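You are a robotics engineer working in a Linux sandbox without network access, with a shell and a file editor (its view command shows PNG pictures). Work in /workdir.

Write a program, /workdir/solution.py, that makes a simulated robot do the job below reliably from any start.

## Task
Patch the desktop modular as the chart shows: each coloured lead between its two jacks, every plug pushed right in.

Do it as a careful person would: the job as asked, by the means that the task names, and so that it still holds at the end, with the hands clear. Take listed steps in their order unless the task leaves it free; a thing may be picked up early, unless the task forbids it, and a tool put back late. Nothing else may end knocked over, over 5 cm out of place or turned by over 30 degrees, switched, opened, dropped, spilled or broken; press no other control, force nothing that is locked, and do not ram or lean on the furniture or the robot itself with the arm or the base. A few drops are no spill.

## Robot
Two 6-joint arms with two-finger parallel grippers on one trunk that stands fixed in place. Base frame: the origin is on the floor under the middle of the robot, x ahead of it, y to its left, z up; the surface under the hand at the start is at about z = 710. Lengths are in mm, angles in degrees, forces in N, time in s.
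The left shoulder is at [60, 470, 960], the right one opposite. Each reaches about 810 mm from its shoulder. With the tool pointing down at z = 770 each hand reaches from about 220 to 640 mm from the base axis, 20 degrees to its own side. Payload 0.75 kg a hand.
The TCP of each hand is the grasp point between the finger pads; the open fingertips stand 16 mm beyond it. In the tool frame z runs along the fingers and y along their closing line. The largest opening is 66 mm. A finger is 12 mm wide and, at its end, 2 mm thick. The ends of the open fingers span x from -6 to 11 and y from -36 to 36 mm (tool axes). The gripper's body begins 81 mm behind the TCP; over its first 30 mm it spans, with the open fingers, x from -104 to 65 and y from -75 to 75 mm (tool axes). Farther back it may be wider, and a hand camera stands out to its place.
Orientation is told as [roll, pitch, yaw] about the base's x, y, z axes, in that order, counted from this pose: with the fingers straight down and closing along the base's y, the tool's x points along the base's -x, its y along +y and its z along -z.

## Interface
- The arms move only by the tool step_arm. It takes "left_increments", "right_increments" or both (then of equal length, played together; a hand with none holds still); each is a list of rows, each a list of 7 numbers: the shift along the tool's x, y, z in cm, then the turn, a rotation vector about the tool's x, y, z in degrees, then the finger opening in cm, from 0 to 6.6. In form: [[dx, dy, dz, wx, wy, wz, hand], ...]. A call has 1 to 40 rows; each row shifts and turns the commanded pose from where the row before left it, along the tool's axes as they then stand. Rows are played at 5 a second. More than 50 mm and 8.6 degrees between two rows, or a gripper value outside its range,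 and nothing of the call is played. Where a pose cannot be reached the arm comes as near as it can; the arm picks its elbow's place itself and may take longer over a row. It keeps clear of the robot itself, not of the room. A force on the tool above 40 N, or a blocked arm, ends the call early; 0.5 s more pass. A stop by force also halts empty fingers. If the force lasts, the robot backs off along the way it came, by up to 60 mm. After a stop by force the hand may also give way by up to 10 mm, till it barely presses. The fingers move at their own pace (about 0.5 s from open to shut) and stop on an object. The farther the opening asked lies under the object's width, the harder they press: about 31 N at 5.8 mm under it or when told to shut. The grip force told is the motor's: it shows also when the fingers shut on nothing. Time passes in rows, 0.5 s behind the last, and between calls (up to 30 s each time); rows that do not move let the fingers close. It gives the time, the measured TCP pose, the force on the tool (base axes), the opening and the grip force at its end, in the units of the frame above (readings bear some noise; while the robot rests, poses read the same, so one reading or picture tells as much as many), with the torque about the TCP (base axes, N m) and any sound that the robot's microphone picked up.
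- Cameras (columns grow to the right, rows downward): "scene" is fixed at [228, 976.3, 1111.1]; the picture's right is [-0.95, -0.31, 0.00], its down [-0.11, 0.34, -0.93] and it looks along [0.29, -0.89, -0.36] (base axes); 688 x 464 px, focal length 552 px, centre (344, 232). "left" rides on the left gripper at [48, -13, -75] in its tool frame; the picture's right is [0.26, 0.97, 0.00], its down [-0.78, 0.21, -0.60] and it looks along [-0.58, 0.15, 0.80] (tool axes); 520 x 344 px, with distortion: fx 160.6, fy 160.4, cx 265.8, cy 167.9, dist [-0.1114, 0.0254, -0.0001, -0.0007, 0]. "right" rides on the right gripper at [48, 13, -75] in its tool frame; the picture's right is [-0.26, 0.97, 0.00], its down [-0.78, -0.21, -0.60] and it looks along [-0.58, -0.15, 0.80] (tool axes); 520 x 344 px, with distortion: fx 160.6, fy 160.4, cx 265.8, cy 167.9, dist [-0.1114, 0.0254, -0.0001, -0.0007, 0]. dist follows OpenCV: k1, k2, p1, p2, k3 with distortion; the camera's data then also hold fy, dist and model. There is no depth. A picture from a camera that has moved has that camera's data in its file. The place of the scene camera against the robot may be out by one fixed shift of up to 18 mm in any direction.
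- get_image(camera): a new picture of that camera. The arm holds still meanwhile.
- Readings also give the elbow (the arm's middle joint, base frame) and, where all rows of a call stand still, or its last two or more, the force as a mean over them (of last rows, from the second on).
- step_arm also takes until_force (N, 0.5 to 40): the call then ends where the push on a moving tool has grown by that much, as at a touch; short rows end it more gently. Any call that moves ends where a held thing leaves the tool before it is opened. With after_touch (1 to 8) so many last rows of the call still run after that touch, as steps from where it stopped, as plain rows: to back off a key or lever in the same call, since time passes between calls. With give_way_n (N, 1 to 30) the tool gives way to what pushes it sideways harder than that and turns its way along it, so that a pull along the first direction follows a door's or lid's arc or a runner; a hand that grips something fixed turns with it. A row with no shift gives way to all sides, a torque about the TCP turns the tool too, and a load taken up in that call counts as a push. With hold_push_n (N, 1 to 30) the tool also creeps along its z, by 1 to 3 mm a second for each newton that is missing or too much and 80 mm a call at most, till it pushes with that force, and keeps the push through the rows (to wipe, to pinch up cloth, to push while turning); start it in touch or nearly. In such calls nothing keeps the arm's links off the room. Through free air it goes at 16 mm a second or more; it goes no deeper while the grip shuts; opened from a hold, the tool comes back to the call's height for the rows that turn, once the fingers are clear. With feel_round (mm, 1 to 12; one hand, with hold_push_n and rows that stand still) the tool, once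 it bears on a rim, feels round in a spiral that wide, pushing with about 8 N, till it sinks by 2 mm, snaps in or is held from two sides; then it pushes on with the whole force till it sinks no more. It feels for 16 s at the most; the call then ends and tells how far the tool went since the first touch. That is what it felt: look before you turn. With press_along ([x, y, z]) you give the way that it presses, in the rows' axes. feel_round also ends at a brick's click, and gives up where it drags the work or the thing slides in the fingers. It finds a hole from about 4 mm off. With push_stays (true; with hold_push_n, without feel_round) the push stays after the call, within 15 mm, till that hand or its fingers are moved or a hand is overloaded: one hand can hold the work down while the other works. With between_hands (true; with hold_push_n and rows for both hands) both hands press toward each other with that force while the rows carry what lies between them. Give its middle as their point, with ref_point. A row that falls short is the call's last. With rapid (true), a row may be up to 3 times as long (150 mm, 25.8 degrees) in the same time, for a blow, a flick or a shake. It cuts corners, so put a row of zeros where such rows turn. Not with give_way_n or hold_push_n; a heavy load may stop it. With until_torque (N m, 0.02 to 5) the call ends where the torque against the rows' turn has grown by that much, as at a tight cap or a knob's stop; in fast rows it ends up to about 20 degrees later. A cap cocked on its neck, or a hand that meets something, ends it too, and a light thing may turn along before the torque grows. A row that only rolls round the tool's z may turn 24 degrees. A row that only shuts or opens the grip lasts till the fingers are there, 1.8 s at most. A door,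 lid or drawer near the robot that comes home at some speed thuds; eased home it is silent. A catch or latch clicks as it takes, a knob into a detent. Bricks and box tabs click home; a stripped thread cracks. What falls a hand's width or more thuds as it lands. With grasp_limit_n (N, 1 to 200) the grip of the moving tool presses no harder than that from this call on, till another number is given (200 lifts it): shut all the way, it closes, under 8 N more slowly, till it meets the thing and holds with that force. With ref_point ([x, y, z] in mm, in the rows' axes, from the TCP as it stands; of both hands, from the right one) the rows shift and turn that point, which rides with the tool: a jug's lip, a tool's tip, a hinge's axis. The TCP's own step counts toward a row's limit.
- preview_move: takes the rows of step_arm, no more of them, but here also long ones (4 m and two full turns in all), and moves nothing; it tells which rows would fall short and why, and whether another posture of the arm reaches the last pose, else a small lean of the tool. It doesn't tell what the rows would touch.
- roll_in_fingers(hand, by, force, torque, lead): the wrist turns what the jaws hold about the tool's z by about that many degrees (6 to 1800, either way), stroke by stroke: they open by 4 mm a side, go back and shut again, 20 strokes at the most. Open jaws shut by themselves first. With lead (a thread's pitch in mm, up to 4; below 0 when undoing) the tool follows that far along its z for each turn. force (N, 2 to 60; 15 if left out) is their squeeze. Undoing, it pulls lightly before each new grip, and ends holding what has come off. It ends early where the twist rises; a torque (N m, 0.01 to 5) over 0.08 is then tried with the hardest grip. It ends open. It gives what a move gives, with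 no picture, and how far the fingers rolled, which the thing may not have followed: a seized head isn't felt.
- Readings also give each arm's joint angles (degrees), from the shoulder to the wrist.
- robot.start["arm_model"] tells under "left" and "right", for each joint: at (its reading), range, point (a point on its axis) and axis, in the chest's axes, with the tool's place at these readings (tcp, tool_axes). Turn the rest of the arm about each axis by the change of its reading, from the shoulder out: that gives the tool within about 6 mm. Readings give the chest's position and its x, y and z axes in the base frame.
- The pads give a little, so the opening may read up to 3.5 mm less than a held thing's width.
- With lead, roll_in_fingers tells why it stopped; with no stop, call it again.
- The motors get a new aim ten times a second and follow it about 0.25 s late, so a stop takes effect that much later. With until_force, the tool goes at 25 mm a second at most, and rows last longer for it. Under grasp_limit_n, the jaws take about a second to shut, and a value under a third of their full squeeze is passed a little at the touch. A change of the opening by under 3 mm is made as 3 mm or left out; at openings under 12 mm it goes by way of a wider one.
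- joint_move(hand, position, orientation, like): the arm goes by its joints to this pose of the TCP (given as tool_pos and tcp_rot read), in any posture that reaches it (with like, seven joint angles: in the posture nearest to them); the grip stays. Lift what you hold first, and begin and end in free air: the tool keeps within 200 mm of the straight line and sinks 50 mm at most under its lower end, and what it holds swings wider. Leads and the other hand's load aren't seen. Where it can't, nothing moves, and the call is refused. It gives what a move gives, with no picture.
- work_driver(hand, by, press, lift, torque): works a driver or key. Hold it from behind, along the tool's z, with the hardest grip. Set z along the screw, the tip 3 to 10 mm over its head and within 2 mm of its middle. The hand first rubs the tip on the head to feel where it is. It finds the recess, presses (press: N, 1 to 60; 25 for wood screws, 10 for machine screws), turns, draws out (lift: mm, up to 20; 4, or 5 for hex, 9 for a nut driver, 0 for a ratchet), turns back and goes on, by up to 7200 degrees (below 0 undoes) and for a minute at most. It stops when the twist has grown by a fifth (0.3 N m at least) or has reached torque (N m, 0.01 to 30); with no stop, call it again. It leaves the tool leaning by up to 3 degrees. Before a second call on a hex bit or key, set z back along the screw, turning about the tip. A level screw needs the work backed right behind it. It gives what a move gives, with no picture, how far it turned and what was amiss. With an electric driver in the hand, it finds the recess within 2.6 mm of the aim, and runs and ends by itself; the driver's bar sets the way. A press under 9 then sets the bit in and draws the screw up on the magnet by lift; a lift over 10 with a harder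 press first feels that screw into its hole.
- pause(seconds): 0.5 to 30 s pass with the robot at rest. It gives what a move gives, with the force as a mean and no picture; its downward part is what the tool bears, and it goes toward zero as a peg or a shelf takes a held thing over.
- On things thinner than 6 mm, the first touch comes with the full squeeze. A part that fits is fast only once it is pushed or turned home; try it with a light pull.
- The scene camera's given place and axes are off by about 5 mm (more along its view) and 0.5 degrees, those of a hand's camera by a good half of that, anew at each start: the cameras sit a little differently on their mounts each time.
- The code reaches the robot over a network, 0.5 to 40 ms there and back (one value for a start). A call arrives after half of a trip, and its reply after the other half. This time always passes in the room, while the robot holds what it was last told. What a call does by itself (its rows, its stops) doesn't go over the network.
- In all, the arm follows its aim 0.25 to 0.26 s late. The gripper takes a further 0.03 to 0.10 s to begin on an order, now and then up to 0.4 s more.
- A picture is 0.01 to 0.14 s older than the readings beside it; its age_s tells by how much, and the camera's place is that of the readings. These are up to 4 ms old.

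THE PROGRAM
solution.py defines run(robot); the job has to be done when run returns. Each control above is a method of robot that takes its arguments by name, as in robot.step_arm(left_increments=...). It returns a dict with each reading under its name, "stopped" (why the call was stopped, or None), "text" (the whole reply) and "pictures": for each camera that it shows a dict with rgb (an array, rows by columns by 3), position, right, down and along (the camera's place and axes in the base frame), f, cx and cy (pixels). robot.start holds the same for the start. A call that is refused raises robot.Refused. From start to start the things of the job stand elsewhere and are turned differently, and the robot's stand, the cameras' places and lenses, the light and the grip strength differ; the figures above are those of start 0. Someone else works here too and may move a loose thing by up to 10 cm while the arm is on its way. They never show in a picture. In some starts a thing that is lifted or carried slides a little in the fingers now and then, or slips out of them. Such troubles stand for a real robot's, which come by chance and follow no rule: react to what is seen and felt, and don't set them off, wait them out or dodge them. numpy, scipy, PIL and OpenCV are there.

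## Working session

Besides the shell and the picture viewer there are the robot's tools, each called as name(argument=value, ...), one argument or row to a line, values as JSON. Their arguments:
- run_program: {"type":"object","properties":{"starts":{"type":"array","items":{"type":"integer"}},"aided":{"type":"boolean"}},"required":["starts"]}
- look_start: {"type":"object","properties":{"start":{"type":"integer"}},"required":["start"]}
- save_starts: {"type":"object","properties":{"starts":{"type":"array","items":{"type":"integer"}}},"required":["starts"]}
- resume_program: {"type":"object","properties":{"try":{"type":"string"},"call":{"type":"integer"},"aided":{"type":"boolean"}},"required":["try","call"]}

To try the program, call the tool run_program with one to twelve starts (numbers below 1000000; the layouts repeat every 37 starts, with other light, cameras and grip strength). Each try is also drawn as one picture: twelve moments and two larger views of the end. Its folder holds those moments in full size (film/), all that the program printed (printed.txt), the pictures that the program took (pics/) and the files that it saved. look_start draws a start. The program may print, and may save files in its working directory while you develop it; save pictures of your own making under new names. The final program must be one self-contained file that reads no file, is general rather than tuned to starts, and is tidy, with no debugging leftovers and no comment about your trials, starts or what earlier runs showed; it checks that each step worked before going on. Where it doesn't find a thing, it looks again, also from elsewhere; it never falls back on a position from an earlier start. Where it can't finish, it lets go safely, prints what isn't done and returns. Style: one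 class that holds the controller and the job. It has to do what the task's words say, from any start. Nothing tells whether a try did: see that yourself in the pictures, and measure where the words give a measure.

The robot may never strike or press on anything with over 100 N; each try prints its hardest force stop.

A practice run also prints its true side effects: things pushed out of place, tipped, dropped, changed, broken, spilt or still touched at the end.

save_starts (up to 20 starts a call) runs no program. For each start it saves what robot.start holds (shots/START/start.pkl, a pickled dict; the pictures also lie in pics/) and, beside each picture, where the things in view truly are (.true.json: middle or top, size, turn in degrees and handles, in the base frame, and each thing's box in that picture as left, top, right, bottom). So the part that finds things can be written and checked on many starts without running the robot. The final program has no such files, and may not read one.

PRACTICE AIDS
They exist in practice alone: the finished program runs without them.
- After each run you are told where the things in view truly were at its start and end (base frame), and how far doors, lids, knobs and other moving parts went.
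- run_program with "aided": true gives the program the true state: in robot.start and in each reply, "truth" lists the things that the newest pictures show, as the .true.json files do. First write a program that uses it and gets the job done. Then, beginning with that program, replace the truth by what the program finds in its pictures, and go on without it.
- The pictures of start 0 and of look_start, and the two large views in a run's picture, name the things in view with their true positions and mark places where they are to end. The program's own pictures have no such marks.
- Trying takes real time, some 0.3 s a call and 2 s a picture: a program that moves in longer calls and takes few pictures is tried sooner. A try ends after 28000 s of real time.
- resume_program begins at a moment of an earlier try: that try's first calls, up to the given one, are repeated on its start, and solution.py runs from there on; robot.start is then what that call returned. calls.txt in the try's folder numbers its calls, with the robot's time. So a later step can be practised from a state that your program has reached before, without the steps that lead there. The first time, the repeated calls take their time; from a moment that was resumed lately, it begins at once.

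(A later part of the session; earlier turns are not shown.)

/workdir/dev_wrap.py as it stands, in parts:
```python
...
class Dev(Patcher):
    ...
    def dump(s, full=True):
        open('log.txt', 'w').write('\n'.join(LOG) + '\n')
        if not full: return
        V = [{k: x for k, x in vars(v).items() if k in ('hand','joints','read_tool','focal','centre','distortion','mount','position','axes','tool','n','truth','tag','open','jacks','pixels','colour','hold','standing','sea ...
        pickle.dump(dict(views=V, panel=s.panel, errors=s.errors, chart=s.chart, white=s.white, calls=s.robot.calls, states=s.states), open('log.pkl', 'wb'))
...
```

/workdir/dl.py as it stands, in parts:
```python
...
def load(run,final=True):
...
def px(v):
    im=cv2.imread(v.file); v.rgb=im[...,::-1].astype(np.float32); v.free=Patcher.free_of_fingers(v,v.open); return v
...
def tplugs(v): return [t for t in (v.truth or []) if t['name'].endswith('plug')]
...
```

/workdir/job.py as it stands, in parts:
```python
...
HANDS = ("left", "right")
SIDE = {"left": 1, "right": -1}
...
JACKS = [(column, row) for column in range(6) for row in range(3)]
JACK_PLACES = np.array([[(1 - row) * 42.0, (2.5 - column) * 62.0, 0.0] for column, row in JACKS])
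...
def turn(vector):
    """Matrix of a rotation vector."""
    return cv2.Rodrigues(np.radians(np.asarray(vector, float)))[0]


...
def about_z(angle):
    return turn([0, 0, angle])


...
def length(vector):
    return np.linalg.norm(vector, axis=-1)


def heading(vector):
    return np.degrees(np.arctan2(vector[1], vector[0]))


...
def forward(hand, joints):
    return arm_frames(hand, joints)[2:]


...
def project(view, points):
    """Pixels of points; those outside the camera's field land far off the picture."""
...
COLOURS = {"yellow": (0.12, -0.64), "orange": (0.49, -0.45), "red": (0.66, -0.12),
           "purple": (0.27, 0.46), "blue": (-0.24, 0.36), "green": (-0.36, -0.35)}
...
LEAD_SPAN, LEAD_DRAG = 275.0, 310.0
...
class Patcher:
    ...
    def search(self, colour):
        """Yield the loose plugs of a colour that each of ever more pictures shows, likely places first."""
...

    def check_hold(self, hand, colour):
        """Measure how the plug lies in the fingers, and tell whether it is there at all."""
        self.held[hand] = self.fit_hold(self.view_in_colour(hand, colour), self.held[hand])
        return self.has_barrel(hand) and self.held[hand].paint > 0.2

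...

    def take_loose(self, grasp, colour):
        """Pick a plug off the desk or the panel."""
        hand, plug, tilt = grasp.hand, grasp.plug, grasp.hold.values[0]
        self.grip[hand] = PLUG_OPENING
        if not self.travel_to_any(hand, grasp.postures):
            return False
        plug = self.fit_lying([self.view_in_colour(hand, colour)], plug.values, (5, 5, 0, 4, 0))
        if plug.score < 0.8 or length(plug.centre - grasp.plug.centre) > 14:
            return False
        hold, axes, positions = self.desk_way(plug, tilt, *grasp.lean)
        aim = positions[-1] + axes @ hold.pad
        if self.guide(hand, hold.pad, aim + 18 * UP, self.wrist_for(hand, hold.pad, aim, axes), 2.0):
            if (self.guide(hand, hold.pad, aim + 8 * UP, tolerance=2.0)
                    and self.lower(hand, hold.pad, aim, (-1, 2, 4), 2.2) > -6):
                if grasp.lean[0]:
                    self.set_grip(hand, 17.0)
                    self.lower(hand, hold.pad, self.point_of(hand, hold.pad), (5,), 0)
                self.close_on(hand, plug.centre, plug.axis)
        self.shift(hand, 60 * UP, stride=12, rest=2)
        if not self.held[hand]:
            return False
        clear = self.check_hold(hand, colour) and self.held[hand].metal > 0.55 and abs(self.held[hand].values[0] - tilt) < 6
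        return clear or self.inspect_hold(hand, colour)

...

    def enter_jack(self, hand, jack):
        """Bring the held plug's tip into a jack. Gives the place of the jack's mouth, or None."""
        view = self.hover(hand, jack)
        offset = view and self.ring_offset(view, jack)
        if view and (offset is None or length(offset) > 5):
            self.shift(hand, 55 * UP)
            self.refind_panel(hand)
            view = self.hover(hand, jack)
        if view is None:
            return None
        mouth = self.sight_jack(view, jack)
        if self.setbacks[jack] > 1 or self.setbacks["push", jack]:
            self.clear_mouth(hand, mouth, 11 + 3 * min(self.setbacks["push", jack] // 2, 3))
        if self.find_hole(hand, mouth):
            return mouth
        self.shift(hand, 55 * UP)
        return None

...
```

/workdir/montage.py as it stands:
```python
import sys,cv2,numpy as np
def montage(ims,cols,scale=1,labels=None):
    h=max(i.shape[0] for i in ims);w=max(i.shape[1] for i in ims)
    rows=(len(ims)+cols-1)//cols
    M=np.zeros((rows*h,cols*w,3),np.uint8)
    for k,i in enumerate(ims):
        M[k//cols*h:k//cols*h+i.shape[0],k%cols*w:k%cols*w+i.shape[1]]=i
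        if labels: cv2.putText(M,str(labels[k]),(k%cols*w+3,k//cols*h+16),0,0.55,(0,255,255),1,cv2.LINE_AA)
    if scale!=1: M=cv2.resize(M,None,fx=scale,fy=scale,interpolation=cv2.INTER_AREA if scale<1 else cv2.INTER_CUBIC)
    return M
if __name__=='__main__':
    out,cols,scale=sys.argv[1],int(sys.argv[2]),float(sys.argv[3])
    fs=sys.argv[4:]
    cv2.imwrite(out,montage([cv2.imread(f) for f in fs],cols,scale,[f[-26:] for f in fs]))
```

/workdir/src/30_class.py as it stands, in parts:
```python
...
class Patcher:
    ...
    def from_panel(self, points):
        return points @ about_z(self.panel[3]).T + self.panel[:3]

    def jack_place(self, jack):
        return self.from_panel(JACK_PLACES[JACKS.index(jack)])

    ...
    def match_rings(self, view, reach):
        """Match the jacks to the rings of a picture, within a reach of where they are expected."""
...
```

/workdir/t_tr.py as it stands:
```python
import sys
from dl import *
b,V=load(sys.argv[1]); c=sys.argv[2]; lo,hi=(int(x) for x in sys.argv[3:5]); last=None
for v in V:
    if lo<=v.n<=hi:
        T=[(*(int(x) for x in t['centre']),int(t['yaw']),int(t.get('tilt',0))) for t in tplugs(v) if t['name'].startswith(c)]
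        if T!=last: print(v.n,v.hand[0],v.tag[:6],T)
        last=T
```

```bash
cd /workdir; cat > t_roll.py <<'E'
from dl import *
import re
for run in sorted(glob.glob('runs/02[678]_start*')):
    try: b,V=load(run)
    except Exception as e: continue
    for i,v in enumerate(V):
        if v.tag=='check_hold' and i+1<len(V) and V[i+1].tag=='enter_jack' and v.hold is not None and V[i-1].tag=='take_loose':
            w=V[i+1]; c=v.colour
            if c in v.standing.values(): continue
            h=v.hand; q0=v.joints+b.errors[h][:6]; q1=w.joints+b.errors[h][:6]
            mid=forward(h,(q0+q1)/2); back=-(mid[1]@w.hold.axis); out=back[1]*SIDE[h]
            P0=[np.array(t['centre']) for t in tplugs(v) if t['name'].startswith(c) and t['centre'][2]<740]
            P1=[]
            for u in V[i+1:i+6]:
                P1=[np.array(t['centre']) for t in tplugs(u) if t['name'].startswith(c) and t['centre'][2]<745]
                if P1: break
            if not P0: continue
            j=w.tool[0]; s=f'{run[5:].replace("_start",":")} {v.n} {c[:3]} {h[0]} t{w.hold.values[0]:.0f} {"OUT" if out>0 else "in "} {out:.1f} from {v.tool[0][:2].round()} to {j[:2].round()} partner {P0[0][:2]} d0 {length((P0[0]-j)[:2]):.0f}'
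            if P1: s+=f' -> {P1[0][:2]} moved {length(P1[0]-P0[0]):.0f} d1 {length((P1[0]-j)[:2]):.0f}'
            print(re.sub(r'\.( |\])',r'\1',re.sub(r' +',' ',s)))
E
python3 t_roll.py | grep -v "^02[67]:\(17\|18\)" | sort -k6,6 -k4,4 | cut -c1-150
```

```text
026:1 172 ora l t48 OUT 0.6 from [635 355] to [498 161] partner [651 320] d0 221 -> [683 300] moved 38 d1 231
026:5 74 yel l t45 OUT 0.7 from [622 228] to [471 103] partner [648 190] d0 198 -> [663 169] moved 26 d1 203
027:5 75 yel l t46 OUT 0.7 from [625 184] to [470 104] partner [649 231] d0 220 -> [673 246] moved 28 d1 248
028:2 71 yel l t46 OUT 0.7 from [637 228] to [443 47] partner [668 186] d0 264 -> [666 142] moved 44 d1 242
028:23 707 blu l t46 OUT 0.8 from [505 401] to [345 -33] partner [526 346] d0 420 -> [486 174] moved 177 d1 251
026:5 373 gre r t42 OUT 0.9 from [ 708 -372] to [ 529 -153] partner [ 732 -327] d0 268 -> [ 753 -279] moved 52 d1 257
027:5 253 gre r t42 OUT 0.9 from [ 706 -374] to [ 528 -154] partner [ 732 -325] d0 266 -> [ 748 -278] moved 50 d1 252
028:17 511 gre r t46 OUT 0.9 from [ 499 -395] to [ 475 -132] partner [ 524 -362] d0 236 -> [607 -14] moved 358 d1 176
028:18 169 pur r t42 OUT 0.7 from [ 628 -263] to [ 408 -151] partner [ 657 -234] d0 262 -> [ 639 -221] moved 22 d1 241
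028:2 279 gre r t45 OUT 0.7 from [ 450 -408] to [ 457 -136] partner [ 454 -365] d0 229 -> [ 510 -297] moved 88 d1 169
026:27 66 yel l t48 in -0.6 from [543 274] to [442 154] partner [566 236] d0 149 -> [576 224] moved 16 d1 152
026:3 160 ora l t46 in -0.2 from [586 350] to [493 157] partner [604 314] d0 192 -> [600 269] moved 45 d1 155
026:3 77 yel l t46 in -0.7 from [533 264] to [444 149] partner [552 228] d0 133 -> [558 219] moved 11 d1 133
027:1 150 yel l t25 in -0.6 from [609 236] to [449 161] partner [618 275] d0 204 -> [631 284] moved 16 d1 220
027:27 67 yel l t51 in -0.6 from [546 271] to [443 155] partner [566 236] d0 147 -> [571 225] moved 12 d1 146
027:3 253 ora l t45 in -0.1 from [580 349] to [494 156] partner [604 315] d0 193 -> [622 275] moved 44 d1 175
027:3 77 yel l t46 in -0.6 from [536 226] to [444 149] partner [555 274] d0 167 -> [561 280] moved 9 d1 176
028:0 345 ora l t40 in -0.6 from [651 349] to [442 218] partner [694 330] d0 276 -> [615 266] moved 102 d1 180
028:0 79 yel l t34 in -0.5 from [556 294] to [429 152] partner [597 272] d0 206 -> [590 295] moved 24 d1 215
028:17 285 ora l t46 in -0.7 from [516 327] to [415 126] partner [535 271] d0 189 -> [572 239] moved 49 d1 194
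028:17 701 blu l t45 in -0.8 from [443 416] to [378 2] partner [448 361] d0 366 -> [466 264] moved 99 d1 276
028:17 87 yel l t46 in -0.6 from [550 205] to [457 126] partner [566 227] d0 149 -> [588 236] moved 24 d1 171
028:18 253 ora l t46 in -0.2 from [539 345] to [455 167] partner [554 298] d0 164 -> [599 259] moved 60 d1 171
028:18 941 blu l t45 in -0.8 from [467 393] to [368 37] partner [489 434] d0 415 -> [416 294] moved 158 d1 261
028:2 692 ora l t28 in -0.4 from [573 255] to [436 110] partner [609 240] d0 217 -> [620 245] moved 12 d1 229
028:2 989 blu l t45 in -0.7 from [527 408] to [362 -19] partner [557 441] d0 500 -> [446 229] moved 239 d1 262
028:23 163 yel l t45 in -0.7 from [492 225] to [384 89] partner [522 182] d0 166 -> [526 172] moved 11 d1 164
028:23 520 ora l t49 in -0.1 from [598 327] to [432 97] partner [619 275] d0 258 -> [557 185] moved 109 d1 153
028:8 232 yel l t45 in -0.7 from [458 177] to [408 41] partner [478 143] d0 124 -> [491 130] moved 18 d1 122
028:8 529 blu l t40 in -0.7 from [495 242] to [368 -80] partner [507 235] d0 344 -> [465 189] moved 62 d1 286
026:1 80 pur r t47 in -0.7 from [ 574 -277] to [ 453 -151] partner [ 607 -233] d0 174 -> [ 604 -220] moved 13 d1 166
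026:27 172 pur r t25 in -0.6 from [ 629 -268] to [ 420 -150] partner [ 650 -213] d0 238 -> [ 640 -201] moved 16 d1 226
026:27 331 gre r t46 in -0.1 from [ 548 -351] to [ 478 -104] partner [ 580 -301] d0 221 -> [ 610 -264] moved 48 d1 207
026:3 116 pur r t47 in -0.7 from [ 536 -273] to [ 463 -163] partner [ 564 -236] d0 125 -> [ 590 -220] moved 31 d1 139
026:5 201 pur r t49 in -0.7 from [ 585 -321] to [ 479 -207] partner [ 615 -285] d0 157 -> [ 619 -274] moved 12 d1 155
027:1 222 gre r t46 in -0.1 from [ 589 -365] to [502 -95] partner [ 614 -318] d0 249 -> [ 632 -269] moved 52 d1 217
027:1 72 pur r t34 in -0.5 from [ 584 -237] to [ 449 -151] partner [ 601 -275] d0 196 -> [ 602 -274] moved 1 d1 196
027:27 165 pur r t24 in -0.6 from [ 629 -267] to [ 421 -163] partner [ 650 -213] d0 234 -> [ 632 -204] moved 20 d1 215
027:3 157 pur r t13 in -0.4 from [ 548 -240] to [ 468 -175] partner [ 559 -279] d0 138 -> [ 546 -271] moved 15 d1 124
027:5 153 pur r t25 in -0.7 from [ 592 -289] to [ 475 -209] partner [ 607 -327] d0 178 -> [ 606 -333] moved 6 d1 181
028:0 175 pur r t46 in -0.6 from [ 543 -231] to [ 373 -100] partner [ 568 -187] d0 214 -> [ 562 -173] moved 15 d1 203
028:17 746 blu r t34 in -0.0 from [337 -17] to [374 -0] partner [466 260] d0 276 -> [462 262] moved 4 d1 276
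028:18 463 gre r t46 in -0.1 from [ 529 -353] to [460 -97] partner [ 540 -311] d0 229 -> [ 548 -271] moved 41 d1 195
028:2 828 red r t46 in -0.8 from [ 618 -361] to [ 375 -209] partner [ 633 -411] d0 328 -> [ 582 -346] moved 83 d1 248
028:23 245 gre r t46 in -0.9 from [ 502 -388] to [ 432 -156] partner [ 531 -352] d0 219 -> [ 573 -324] moved 50 d1 219
028:23 68 pur r t25 in -0.7 from [ 620 -269] to [ 392 -232] partner [ 637 -315] d0 259 -> [ 594 -296] moved 47 d1 212
028:8 382 gre r t45 in -0.5 from [ 442 -339] to [ 464 -208] partner [ 457 -464] d0 256 -> [ 455 -444] moved 20 d1 236
```

```bash
cd /workdir; cat > t_w.py <<'E'
import sys
from dl import *
ims=[];lab=[]
for a in sys.argv[1:]:
    run,n=a.split(':'); run=run if 'start' in run else LAST.split('_')[0]+'_start'+run
    if run!=globals().get('LAST'): b,V=load(run); LAST=run
    v=min(V,key=lambda v:abs(v.n-int(n))); px(v)
    im=(255*(v.rgb[...,::-1]/255)**0.7).astype(np.uint8)[::-1,::-1].copy() if v.tool[1][2,0]<-0.2 else (255*(v.rgb[...,::-1]/255)**0.7).astype(np.uint8).copy()
    ims.append(im[:, 60:460]); lab.append(f'{run[9:]}:{v.n} {v.tag[:8]}')
cv2.imwrite('v.png',montage(ims,3,1,lab))
E
python3 - <<'E'
from dl import *
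b,V=load('028_start8'); print([(v.n,v.hand[0],v.tag[:5]) for v in V if 725<v.n<805])
b,V=load('028_start17'); print([(v.n,v.hand[0],v.tag[:5]) for v in V if 330<v.n<440])
E
sed -n '/^746/,/^796/p' runs/028_start8/log.txt | cut -c1-170 | head -14; python3 t_w.py 028_start8:733 8:749 8:799 17:338 17:347 17:391
```

```text
[(729, 'r', ''), (733, 'r', 'grip_'), (744, 'r', 'grip_'), (746, 'r', 'grip_'), (749, 'r', 'grip_'), (799, 'l', 'find_'), (802, 'r', 'find_')]
[(333, 'l', ''), (341, 'r', 'grip_'), (344, 'r', 'refin'), (350, 'r', 'grip_'), (367, 'r', 'take_'), (372, 'r', 'grip_'), (387, 'r', 'take_'), (391, 'r', 'grip_'), (404, 'r', 'enter'), (411, 'r', 'check'), (419, 'r', 'check'), (427, 'r', 'check')]
746  measure_standing (3, 2)[(770, 1)] -> (16.00, 0.62)
746  grip_standing  -> None
746  take_standing  -> False
746 ==== blue  t 2535 cpu 68 rss 347
746  plan_move  -> (grasp(right tilt 36 (3, 2) m 1.5), (1, 1))
749  measure_standing (3, 2)[(767, 1)] -> (14.00, 0.64)
755  close_on 13.2 tilt 36.7 pad [0.  0.  7.2] -> True
755  grip_standing  -> [ 378.3 -151.1  742. ]
760  slide 4 15:-1(-1.4,-0.2) 12:-5(0.7,-0.8) 10:-3(-1.4,-0.2) 6:-4(0.1,-0.4) 1:-2(0.4,-1.0)
761  take_standing  -> True
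766    STOP step_arm 'stopped in row 5 (right hand): the arm was blocked (hand on something outside); the commanded pose is now the measured one'
767  swing_to right to [ 63.  45.  85. 110. -53. -63.] -> True
768  guide miss [-18.5  30.5   9.9] F [  1.  -10.2  -0.2] q [ 64.  45.  85. 111. -54. -62.] -> False
769  hover  -> None
```

View /workdir/v.png

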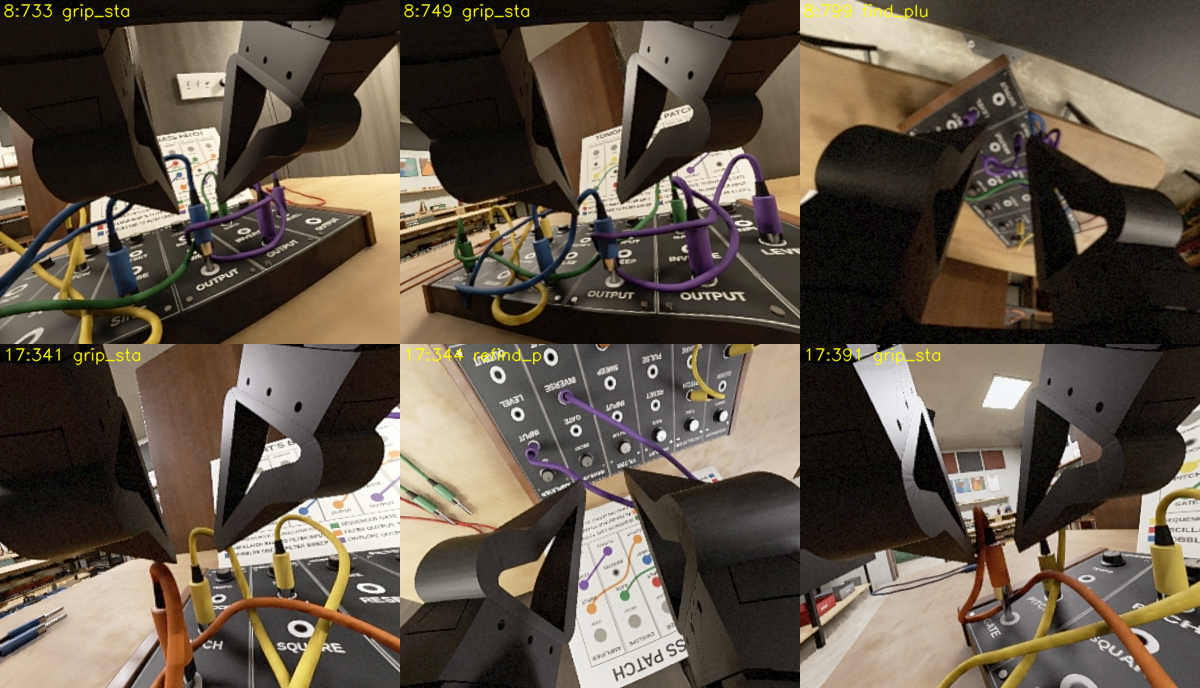

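```bash
cd /workdir
cat > t_pnp2.py <<'E'
from dl import *
import re
def pnp(b,v,jack,reach=9):
    if not b.match_rings(v,reach): return None
    place=b.jack_place(jack); rings=b.from_panel(JACK_PLACES[v.jacks])-place
    f=lambda x:np.concatenate([((project(v,place+x[:3]+rings@turn(x[3:]).T)-v.pixels)/0.5).ravel(),x[:3]/(3,3,2.5),x[3:]/0.4])
    return least_squares(f,np.zeros(6),loss='soft_l1').x
R=[]
for run in sorted(glob.glob('runs/02[78]_start*')):
    b,V=load(run); L=open(run+'/log.txt').read().split('\n')
    for i,l in enumerate(L):
        m=re.match(r'(\d+)  ring (\d+) \[(.*)\]',l)
        if not m: continue
        n=int(m[1]); off=np.array(m[3].split(),float); T=[]; 
        for k in L[i+1:]:
            t=re.match(r'\d+  T \[(.*)\]',k)
            if t: T.append(np.array(t[1].split(),float))
            e=re.search(r'enter_jack \((\d), (\d)\).*-> (.*)',k)
            if e: break
        if not e or not T or (run.endswith('028_start8') and n>760): continue
        v=[u for u in V if u.n<=n][-1]; px(v); jack=(int(e[1]),int(e[2])); x=pnp(b,v,jack)
        if x is None: continue
        ok=e[3]!='None'; Rz=about_z(heading(v.tool[1][:,2])); d=(x[:3]-off)@Rz
        miss=T[:-1] if ok else T; lev=np.median([t[2] for t in miss]) if miss else np.nan
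        R.append((*d,lev,*(T[-1][:2] if ok else (np.nan,np.nan)),len(T),len(v.jacks),v.hold.values[0],v.hold.values[1],v.hold.values[2]))
        if len(T)>2: print(run[5:].replace('_start',':'),v.n,v.hand[0],jack,'r',len(v.jacks),JACKS.index(jack) in list(v.jacks),'d',d.round(1),'lev',round(lev,1),'hole',T[-1][:2] if ok else None,len(T),v.hold.values[:3].round(0))
R=np.array(R); pickle.dump(R,open('pnp.pkl','wb')); print(len(R))
k=~np.isnan(R[:,3]); print('lev vs dz',np.corrcoef(R[k,2],R[k,3])[0,1],np.std(R[k,3]),np.std(R[k,3]-R[k,2]),np.mean(R[k,3]-R[k,2]))
k=~np.isnan(R[:,4]); print('hole x vs dx',np.corrcoef(R[k,0],R[k,4])[0,1],np.std(R[k,4]),np.std(R[k,4]-R[k,0]),np.mean(R[k,4]-R[k,0]),np.mean(R[k,5]-R[k,1]))
E
python3 t_pnp2.py
```

```text
027:1 272 r (0, 2) r 2 True d [-1.1  1.   1.1] lev -0.3 hole [2.2 0.2] 3 [32. -0.  2.]
027:17 159 r (5, 1) r 5 False d [ 0.9 -0.3 -0.4] lev -0.4 hole [ 2.4 -0.1] 4 [14.  2.  1.]
027:17 231 r (4, 2) r 5 False d [ 1.4  0.  -0.6] lev -4.6 hole None 4 [20. -1. -0.]
027:18 75 l (0, 1) r 3 True d [ 0.8  0.1 -0.6] lev 0.6 hole None 10 [29.  0.  0.]
027:27 70 l (0, 1) r 4 True d [ 0.3  0.1 -0.4] lev -0.8 hole None 4 [51. -2. -2.]
027:27 219 r (4, 2) r 4 False d [-0.8 -0.   0.4] lev -0.4 hole None 10 [25.  2.  2.]
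027:5 194 r (4, 2) r 7 True d [-0.2 -0.   0.1] lev 0.3 hole [ 1.7 -0.3] 7 [25.  0.  2.]
028:0 503 r (5, 0) r 1 True d [ 0.4 -0.1 -0.3] lev -1.6 hole [2.8 0.2] 3 [33. -0.  2.]
028:17 204 r (4, 2) r 3 False d [ 0.2 -0.5  0.3] lev -2.0 hole None 7 [33. -1.  1.]
028:17 239 r (4, 2) r 4 False d [ 0.8 -0.3 -0.2] lev -1.8 hole [ 3.1 -0.8] 3 [34. -1.  1.]
028:17 642 r (3, 0) r 1 True d [ 0.4 -0.1 -0.5] lev -2.6 hole [ 2.3 -0.4] 3 [46.  0.  1.]
028:17 749 r (2, 2) r 7 True d [ 1.1 -0.2 -1. ] lev -2.1 hole None 3 [34.  1.  3.]
028:18 210 r (4, 2) r 8 True d [ 0.6 -0.1 -0.5] lev -0.9 hole [ 1.4 -2. ] 3 [ 41. -10.   1.]
028:18 284 l (1, 1) r 4 True d [ 0.  -0.  -0.1] lev -2.1 hole None 3 [34.  1. -0.]
028:18 466 r (4, 0) r 5 True d [ 0.4 -0.1 -0.4] lev -1.6 hole None 7 [46.  1.  2.]
028:18 505 r (4, 0) r 2 False d [ 0.1  0.1 -0.1] lev -0.6 hole [ 2.6 -0.6] 3 [44. -1. -0.]
028:18 554 r (0, 2) r 3 True d [ 2.2 -0.3 -1.7] lev -2.9 hole None 7 [34. -0. -0.]
028:18 591 r (0, 2) r 3 True d [ 2.9 -0.5 -2. ] lev -1.5 hole None 7 [31. -1. -1.]
028:18 625 r (0, 2) r 2 False d [ 2.  -1.6 -1.3] lev -1.7 hole None 7 [26. -1. -1.]
028:18 847 r (5, 0) r 4 True d [ 0.4  0.  -0.3] lev -0.6 hole None 7 [36.  0.  0.]
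028:2 118 r (5, 1) r 3 True d [-0.8  0.1  0.7] lev 0.2 hole [-2.7 -0.4] 3 [40.  0.  0.]
028:2 178 r (4, 2) r 6 True d [-0.4 -0.   0.4] lev -1.6 hole [ 3.9 -1. ] 4 [32.  1.  0.]
028:2 283 r (4, 0) r 3 True d [-0.3  0.   0.4] lev -3.0 hole [ 3.6 -2. ] 6 [45.  2.  0.]
028:2 362 r (0, 2) r 2 True d [ 2.6 -0.4 -2. ] lev -4.6 hole None 7 [32. -0. -1.]
028:2 398 r (0, 2) r 2 True d [ 2.  -0.3 -1.6] lev -5.2 hole None 7 [32.  0. -1.]
028:2 434 r (0, 2) r 4 True d [ 3.3 -0.6 -2.5] lev -5.5 hole None 7 [31.  0. -0.]
028:2 533 r (5, 2) r 3 True d [-0.7  0.1  0.6] lev -0.4 hole [-2.   0.4] 3 [36.  0.  0.]
028:2 565 r (3, 1) r 6 True d [-0.  0.  0.] lev -0.5 hole [ 4.1 -0.7] 4 [36.  0.  0.]
028:2 606 l (2, 0) r 2 True d [-0.2 -0.   0.1] lev -0.3 hole None 7 [36.  0.  0.]
028:2 911 r (3, 0) r 2 True d [ 0.3  0.  -0.2] lev -1.8 hole [ 3.3 -0.4] 3 [31.  2.  1.]
028:2 1067 l (3, 1) r 2 True d [ 0.8  0.3 -1. ] lev 4.3 hole None 3 [50. -0.  2.]
028:23 166 l (0, 1) r 4 False d [ 1.  -0.5 -0.9] lev 0.1 hole [ 0.9 -0.4] 3 [45. -0. -0.]
028:23 479 r (1, 2) r 9 True d [ 0.5 -0.2 -0.4] lev -2.0 hole [ 2.5 -0.8] 3 [39. -2.  0.]
028:23 586 l (2, 1) r 2 True d [-0.3 -0.2  0.2] lev 0.8 hole None 3 [28.  1.  1.]
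028:23 608 l (2, 1) r 5 True d [-0.2  0.3  0.1] lev 0.6 hole [-3.5  0.6] 6 [30.  1. -0.]
028:23 773 l (3, 1) r 3 False d [-0.9 -0.9  0.9] lev -0.3 hole [ 2.5 -1.4] 3 [38.  3.  2.]
028:8 108 r (5, 1) r 4 True d [ 1.1 -0.2 -1.2] lev -0.2 hole [3.1 1.2] 4 [49.  1.  1.]
028:8 161 r (4, 2) r 5 True d [ 1.4 -0.3 -1.2] lev -1.0 hole None 7 [33.  2.  2.]
028:8 277 l (1, 0) r 2 True d [ 0.2  0.1 -0.2] lev 0.2 hole None 7 [33. -1. -0.]
028:8 309 l (1, 0) r 2 True d [ 0.1  0.1 -0.1] lev -0.0 hole [ 2.5 -1.4] 5 [33.  1.  1.]
028:8 427 r (0, 2) r 6 True d [ 0.4 -0.1 -0.4] lev -1.5 hole [ 3.2 -0.8] 6 [41.  2.  0.]
028:8 534 l (2, 2) r 9 False d [ 0.6 -0.  -0.4] lev 0.4 hole [ 3.7 -1.3] 3 [40. -1.  0.]
028:8 627 l (3, 1) r 2 True d [ 0.1 -0.  -0.1] lev -1.4 hole None 7 [42. -3.  0.]
136
lev vs dz 0.39986341577142154 1.6597923233993217 1.5221073095337323 -0.6906346296655081
hole x vs dx 0.3101410197556149 1.4191210496250006 1.3642705727822189 1.0328229222939966 -0.17346843017180522
```

```bash
cd /workdir; cat > t_hole.py <<'E'
from dl import *
import re
exec(open('t_pnp2.py').read().split('R=[]')[0].split('import re')[1].replace("loss='soft_l1'","loss='linear'"))
R=[]
for run in sorted(glob.glob('runs/02[78]_start*')):
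    b,V=load(run); L=open(run+'/log.txt').read().split('\n')
    for i,l in enumerate(L):
        m=re.match(r'(\d+)  ring (\d+) \[(.*)\]',l)
        if not m: continue
        n=int(m[1]); off=np.array(m[3].split(),float); T=[]; pad=None
        for k in L[i+1:]:
            t=re.match(r'\d+  T \[(.*)\]',k)
            if t: T.append(np.array(t[1].split(),float))
            t=re.search(r'slide 12 .*\((\S+),(\S+)\)$',k)
            if t: pad=np.array([t[1],t[2]],float)
            e=re.search(r'enter_jack \((\d), (\d)\).*-> (.*)',k)
            if e: break
        if not e or not T or (run.endswith('028_start8') and n>760): continue
        v=[u for u in V if u.n<=n][-1]; px(v); jack=(int(e[1]),int(e[2])); x=pnp(b,v,jack)
        if x is None: continue
        ok=e[3]!='None'; Rz=about_z(heading(v.tool[1][:,2])); d=(x[:3]-off)@Rz
        R.append(dict(run=run,n=n,ok=ok,T=np.array(T)-d,d=d,hand=v.hand,hold=v.hold.values,fit=hasattr(v.hold,'edges'),pad=None if pad is None else pad-d[:2],colour=[u for u in V if u.n<=n and hasattr(u,'colour')][-1].colour,rings=len(v.jacks)))
pickle.dump(R,open('hole.pkl','wb'))
E
python3 t_hole.py; python3 - <<'E'
from dl import *
R=pickle.load(open('hole.pkl','rb'))
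for fit in (True,False):
  for h in HANDS:
    S=[r for r in R if r['fit']==fit and r['hand']==h]; O=[r for r in S if r['ok']]
    H=np.array([r['T'][-1][:2] for r in O]); P=np.array([r['pad'] for r in O if r['pad'] is not None])
    print(fit,h,len(S),'ok',len(O),'first',sum(len(r['T'])==1 for r in O),'hole',H.mean(0),H.std(0),'slope',np.polyfit(H[:,0],H[:,1],1),'pad',P.mean(0),P.std(0))
for c in COLOURS:
    O=[r for r in R if r['fit'] and r['ok'] and r['colour']==c]; H=np.array([[*r['T'][-1][:2],*r['hold'][:3]] for r in O]); print(c,len(O),H.mean(0),H.std(0))
O=[r for r in R if r['ok'] and len(r['T'])>1]; X=np.array([(np.median(r['T'][:-1,2]),r['T'][-1][0],r['T'][-1][1]*SIDE[r['hand']]) for r in O]); print(len(X),np.polyfit(X[:,0],X[:,1],1),np.corrcoef(X.T)[0],X.mean(0))
print('miss levels', np.percentile([np.median(r['T'][:-1 if r['ok'] else None,2]) for r in R if len(r['T'])>1],[5,25,50,75,95]), 'hit',np.percentile([r['T'][-1,2] for r in R if r['ok']],[5,25,50,75,95]))
for r in R:
    if not r['ok'] and len(r['T'])>5: print(r['run'][5:],r['n'],r['hand'][0],r['d'].round(1),' '.join(f'{t[0]:.0f},{t[1]:.0f}' for t in r['T']),round(np.median(r['T'][:,2]),1))
E
```

```text
True left 53 ok 44 first 34 hole [ 0.8  -0.04] [1.31 0.87] slope [-0.05 -0.  ] pad [0.87 0.29] [1.07 0.9 ]
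True right 66 ok 51 first 30 hole [ 1.38 -0.35] [1.18 0.74] slope [-0.08 -0.25] pad [ 1.72 -0.63] [1.33 0.88]
False left 4 ok 3 first 3 hole [1.48 0.43] [1.34 0.12] slope [0.04 0.37] pad [ 1.08 -0.1 ] [0.92 0.74]
False right 13 ok 11 first 6 hole [ 0.12 -0.05] [1.85 0.58] slope [-0.   -0.05] pad [-0.29 -0.48] [1.91 0.75]
yellow 21 [ 0.41  0.15 40.19  0.7  -0.55] [1.05 0.9  6.81 0.99 0.77]
orange 13 [ 0.7  -0.16 39.11  0.33  0.36] [1.4  0.54 7.7  2.58 0.78]
red 8 [ 1.77 -0.17 41.    0.49  1.1 ] [1.12 0.87 5.81 1.04 0.57]
purple 25 [ 1.13 -0.24 32.32 -0.02  1.38] [1.2  0.75 9.74 2.93 0.85]
blue 11 [ 1.75 -0.15 42.14  0.62  1.08] [1.08 1.02 5.1  1.04 0.58]
green 17 [ 1.54 -0.7  40.    0.76  0.94] [1.16 0.49 7.06 1.66 0.78]
36 [-0.51  1.08] [ 1.   -0.3  -0.47] [-0.49  1.33  0.27]
miss levels [-3.38 -1.39 -0.54  0.36  1.26] hit [-5.68 -4.18 -3.18 -2.21 -1.26]
027_start18 75 l [ 0.8  0.1 -0.6] 0,-0 -1,-0 3,1 1,-3 1,2 -4,-1 -3,2 3,-1 -2,-4 -0,-1 1.3
027_start27 219 r [-0.8  0.   0.4] 3,0 1,-1 -0,-0 2,2 5,0 -2,0 3,-2 1,2 -1,-2 4,3 -0.8
028_start17 204 r [ 0.2 -0.4  0.3] 0,-1 2,1 0,3 -1,1 2,-0 -2,2 3,-0 -2.3
028_start18 466 r [ 0.4 -0.1 -0.4] 1,2 0,-2 -2,-1 1,-0 -0,0 2,0 -2,3 -1.2
028_start18 554 r [ 2.2 -0.4 -1.7] -2,-0 1,3 0,-1 -1,1 -3,1 2,1 -5,-1 -1.2
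028_start18 591 r [ 2.9 -0.5 -2. ] -1,1 -3,1 -1,-1 -4,1 -8,0 2,1 -4,-2 0.5
028_start18 637 r [ 2.  -1.6 -1.2] -0,3 -2,0 -4,2 -2,3 2,2 -3,1 2,-0 -0.5
028_start18 847 r [ 0.4  0.1 -0.3] 1,-0 1,-0 -0,-3 -2,2 -3,-1 2,1 -2,0 -0.3
028_start2 362 r [ 2.5 -0.3 -2. ] -3,0 0,-0 -1,1 -3,1 -5,-2 -1,-2 -6,3 -2.6
028_start2 398 r [ 2.  -0.3 -1.6] -3,0 1,1 -0,-0 -2,0 -2,-3 -1,2 -4,1 -3.6
028_start2 446 r [ 3.3 -0.6 -2.5] -5,1 0,1 -2,0 -3,1 -4,-1 -1,2 -7,-1 -3.0
028_start2 606 l [-0.2 -0.   0.1] 2,0 -1,-2 1,1 -3,0 0,3 2,-3 3,3 -0.4
028_start8 161 r [ 1.4 -0.3 -1.3] 1,0 -2,1 -2,-1 1,1 -3,1 1,-4 -1,-1 0.3
028_start8 277 l [ 0.2  0.1 -0.2] 0,-1 1,-1 -0,1 3,-1 0,2 -3,1 2,-0 0.4
028_start8 627 l [ 0.1 -0.  -0.1] 1,-4 2,1 0,-1 -2,0 1,4 0,-1 -0,3 -1.3
```

```bash
cd /workdir && wc -l src/*.py && cat mk.sh
```

```text
  304 src/10_head.py
  168 src/20_vision.py
  505 src/30_class.py
  193 src/40_plugs.py
  197 src/50_plan.py
  390 src/60_job.py
 1757 total
#!/bin/bash
cd /workdir; cat src/*.py > job.py
if [ -n "$1" ]; then cat job.py dev_wrap.py "$@" > solution.py; else cp job.py solution.py; fi
python3 -c "import solution"
```

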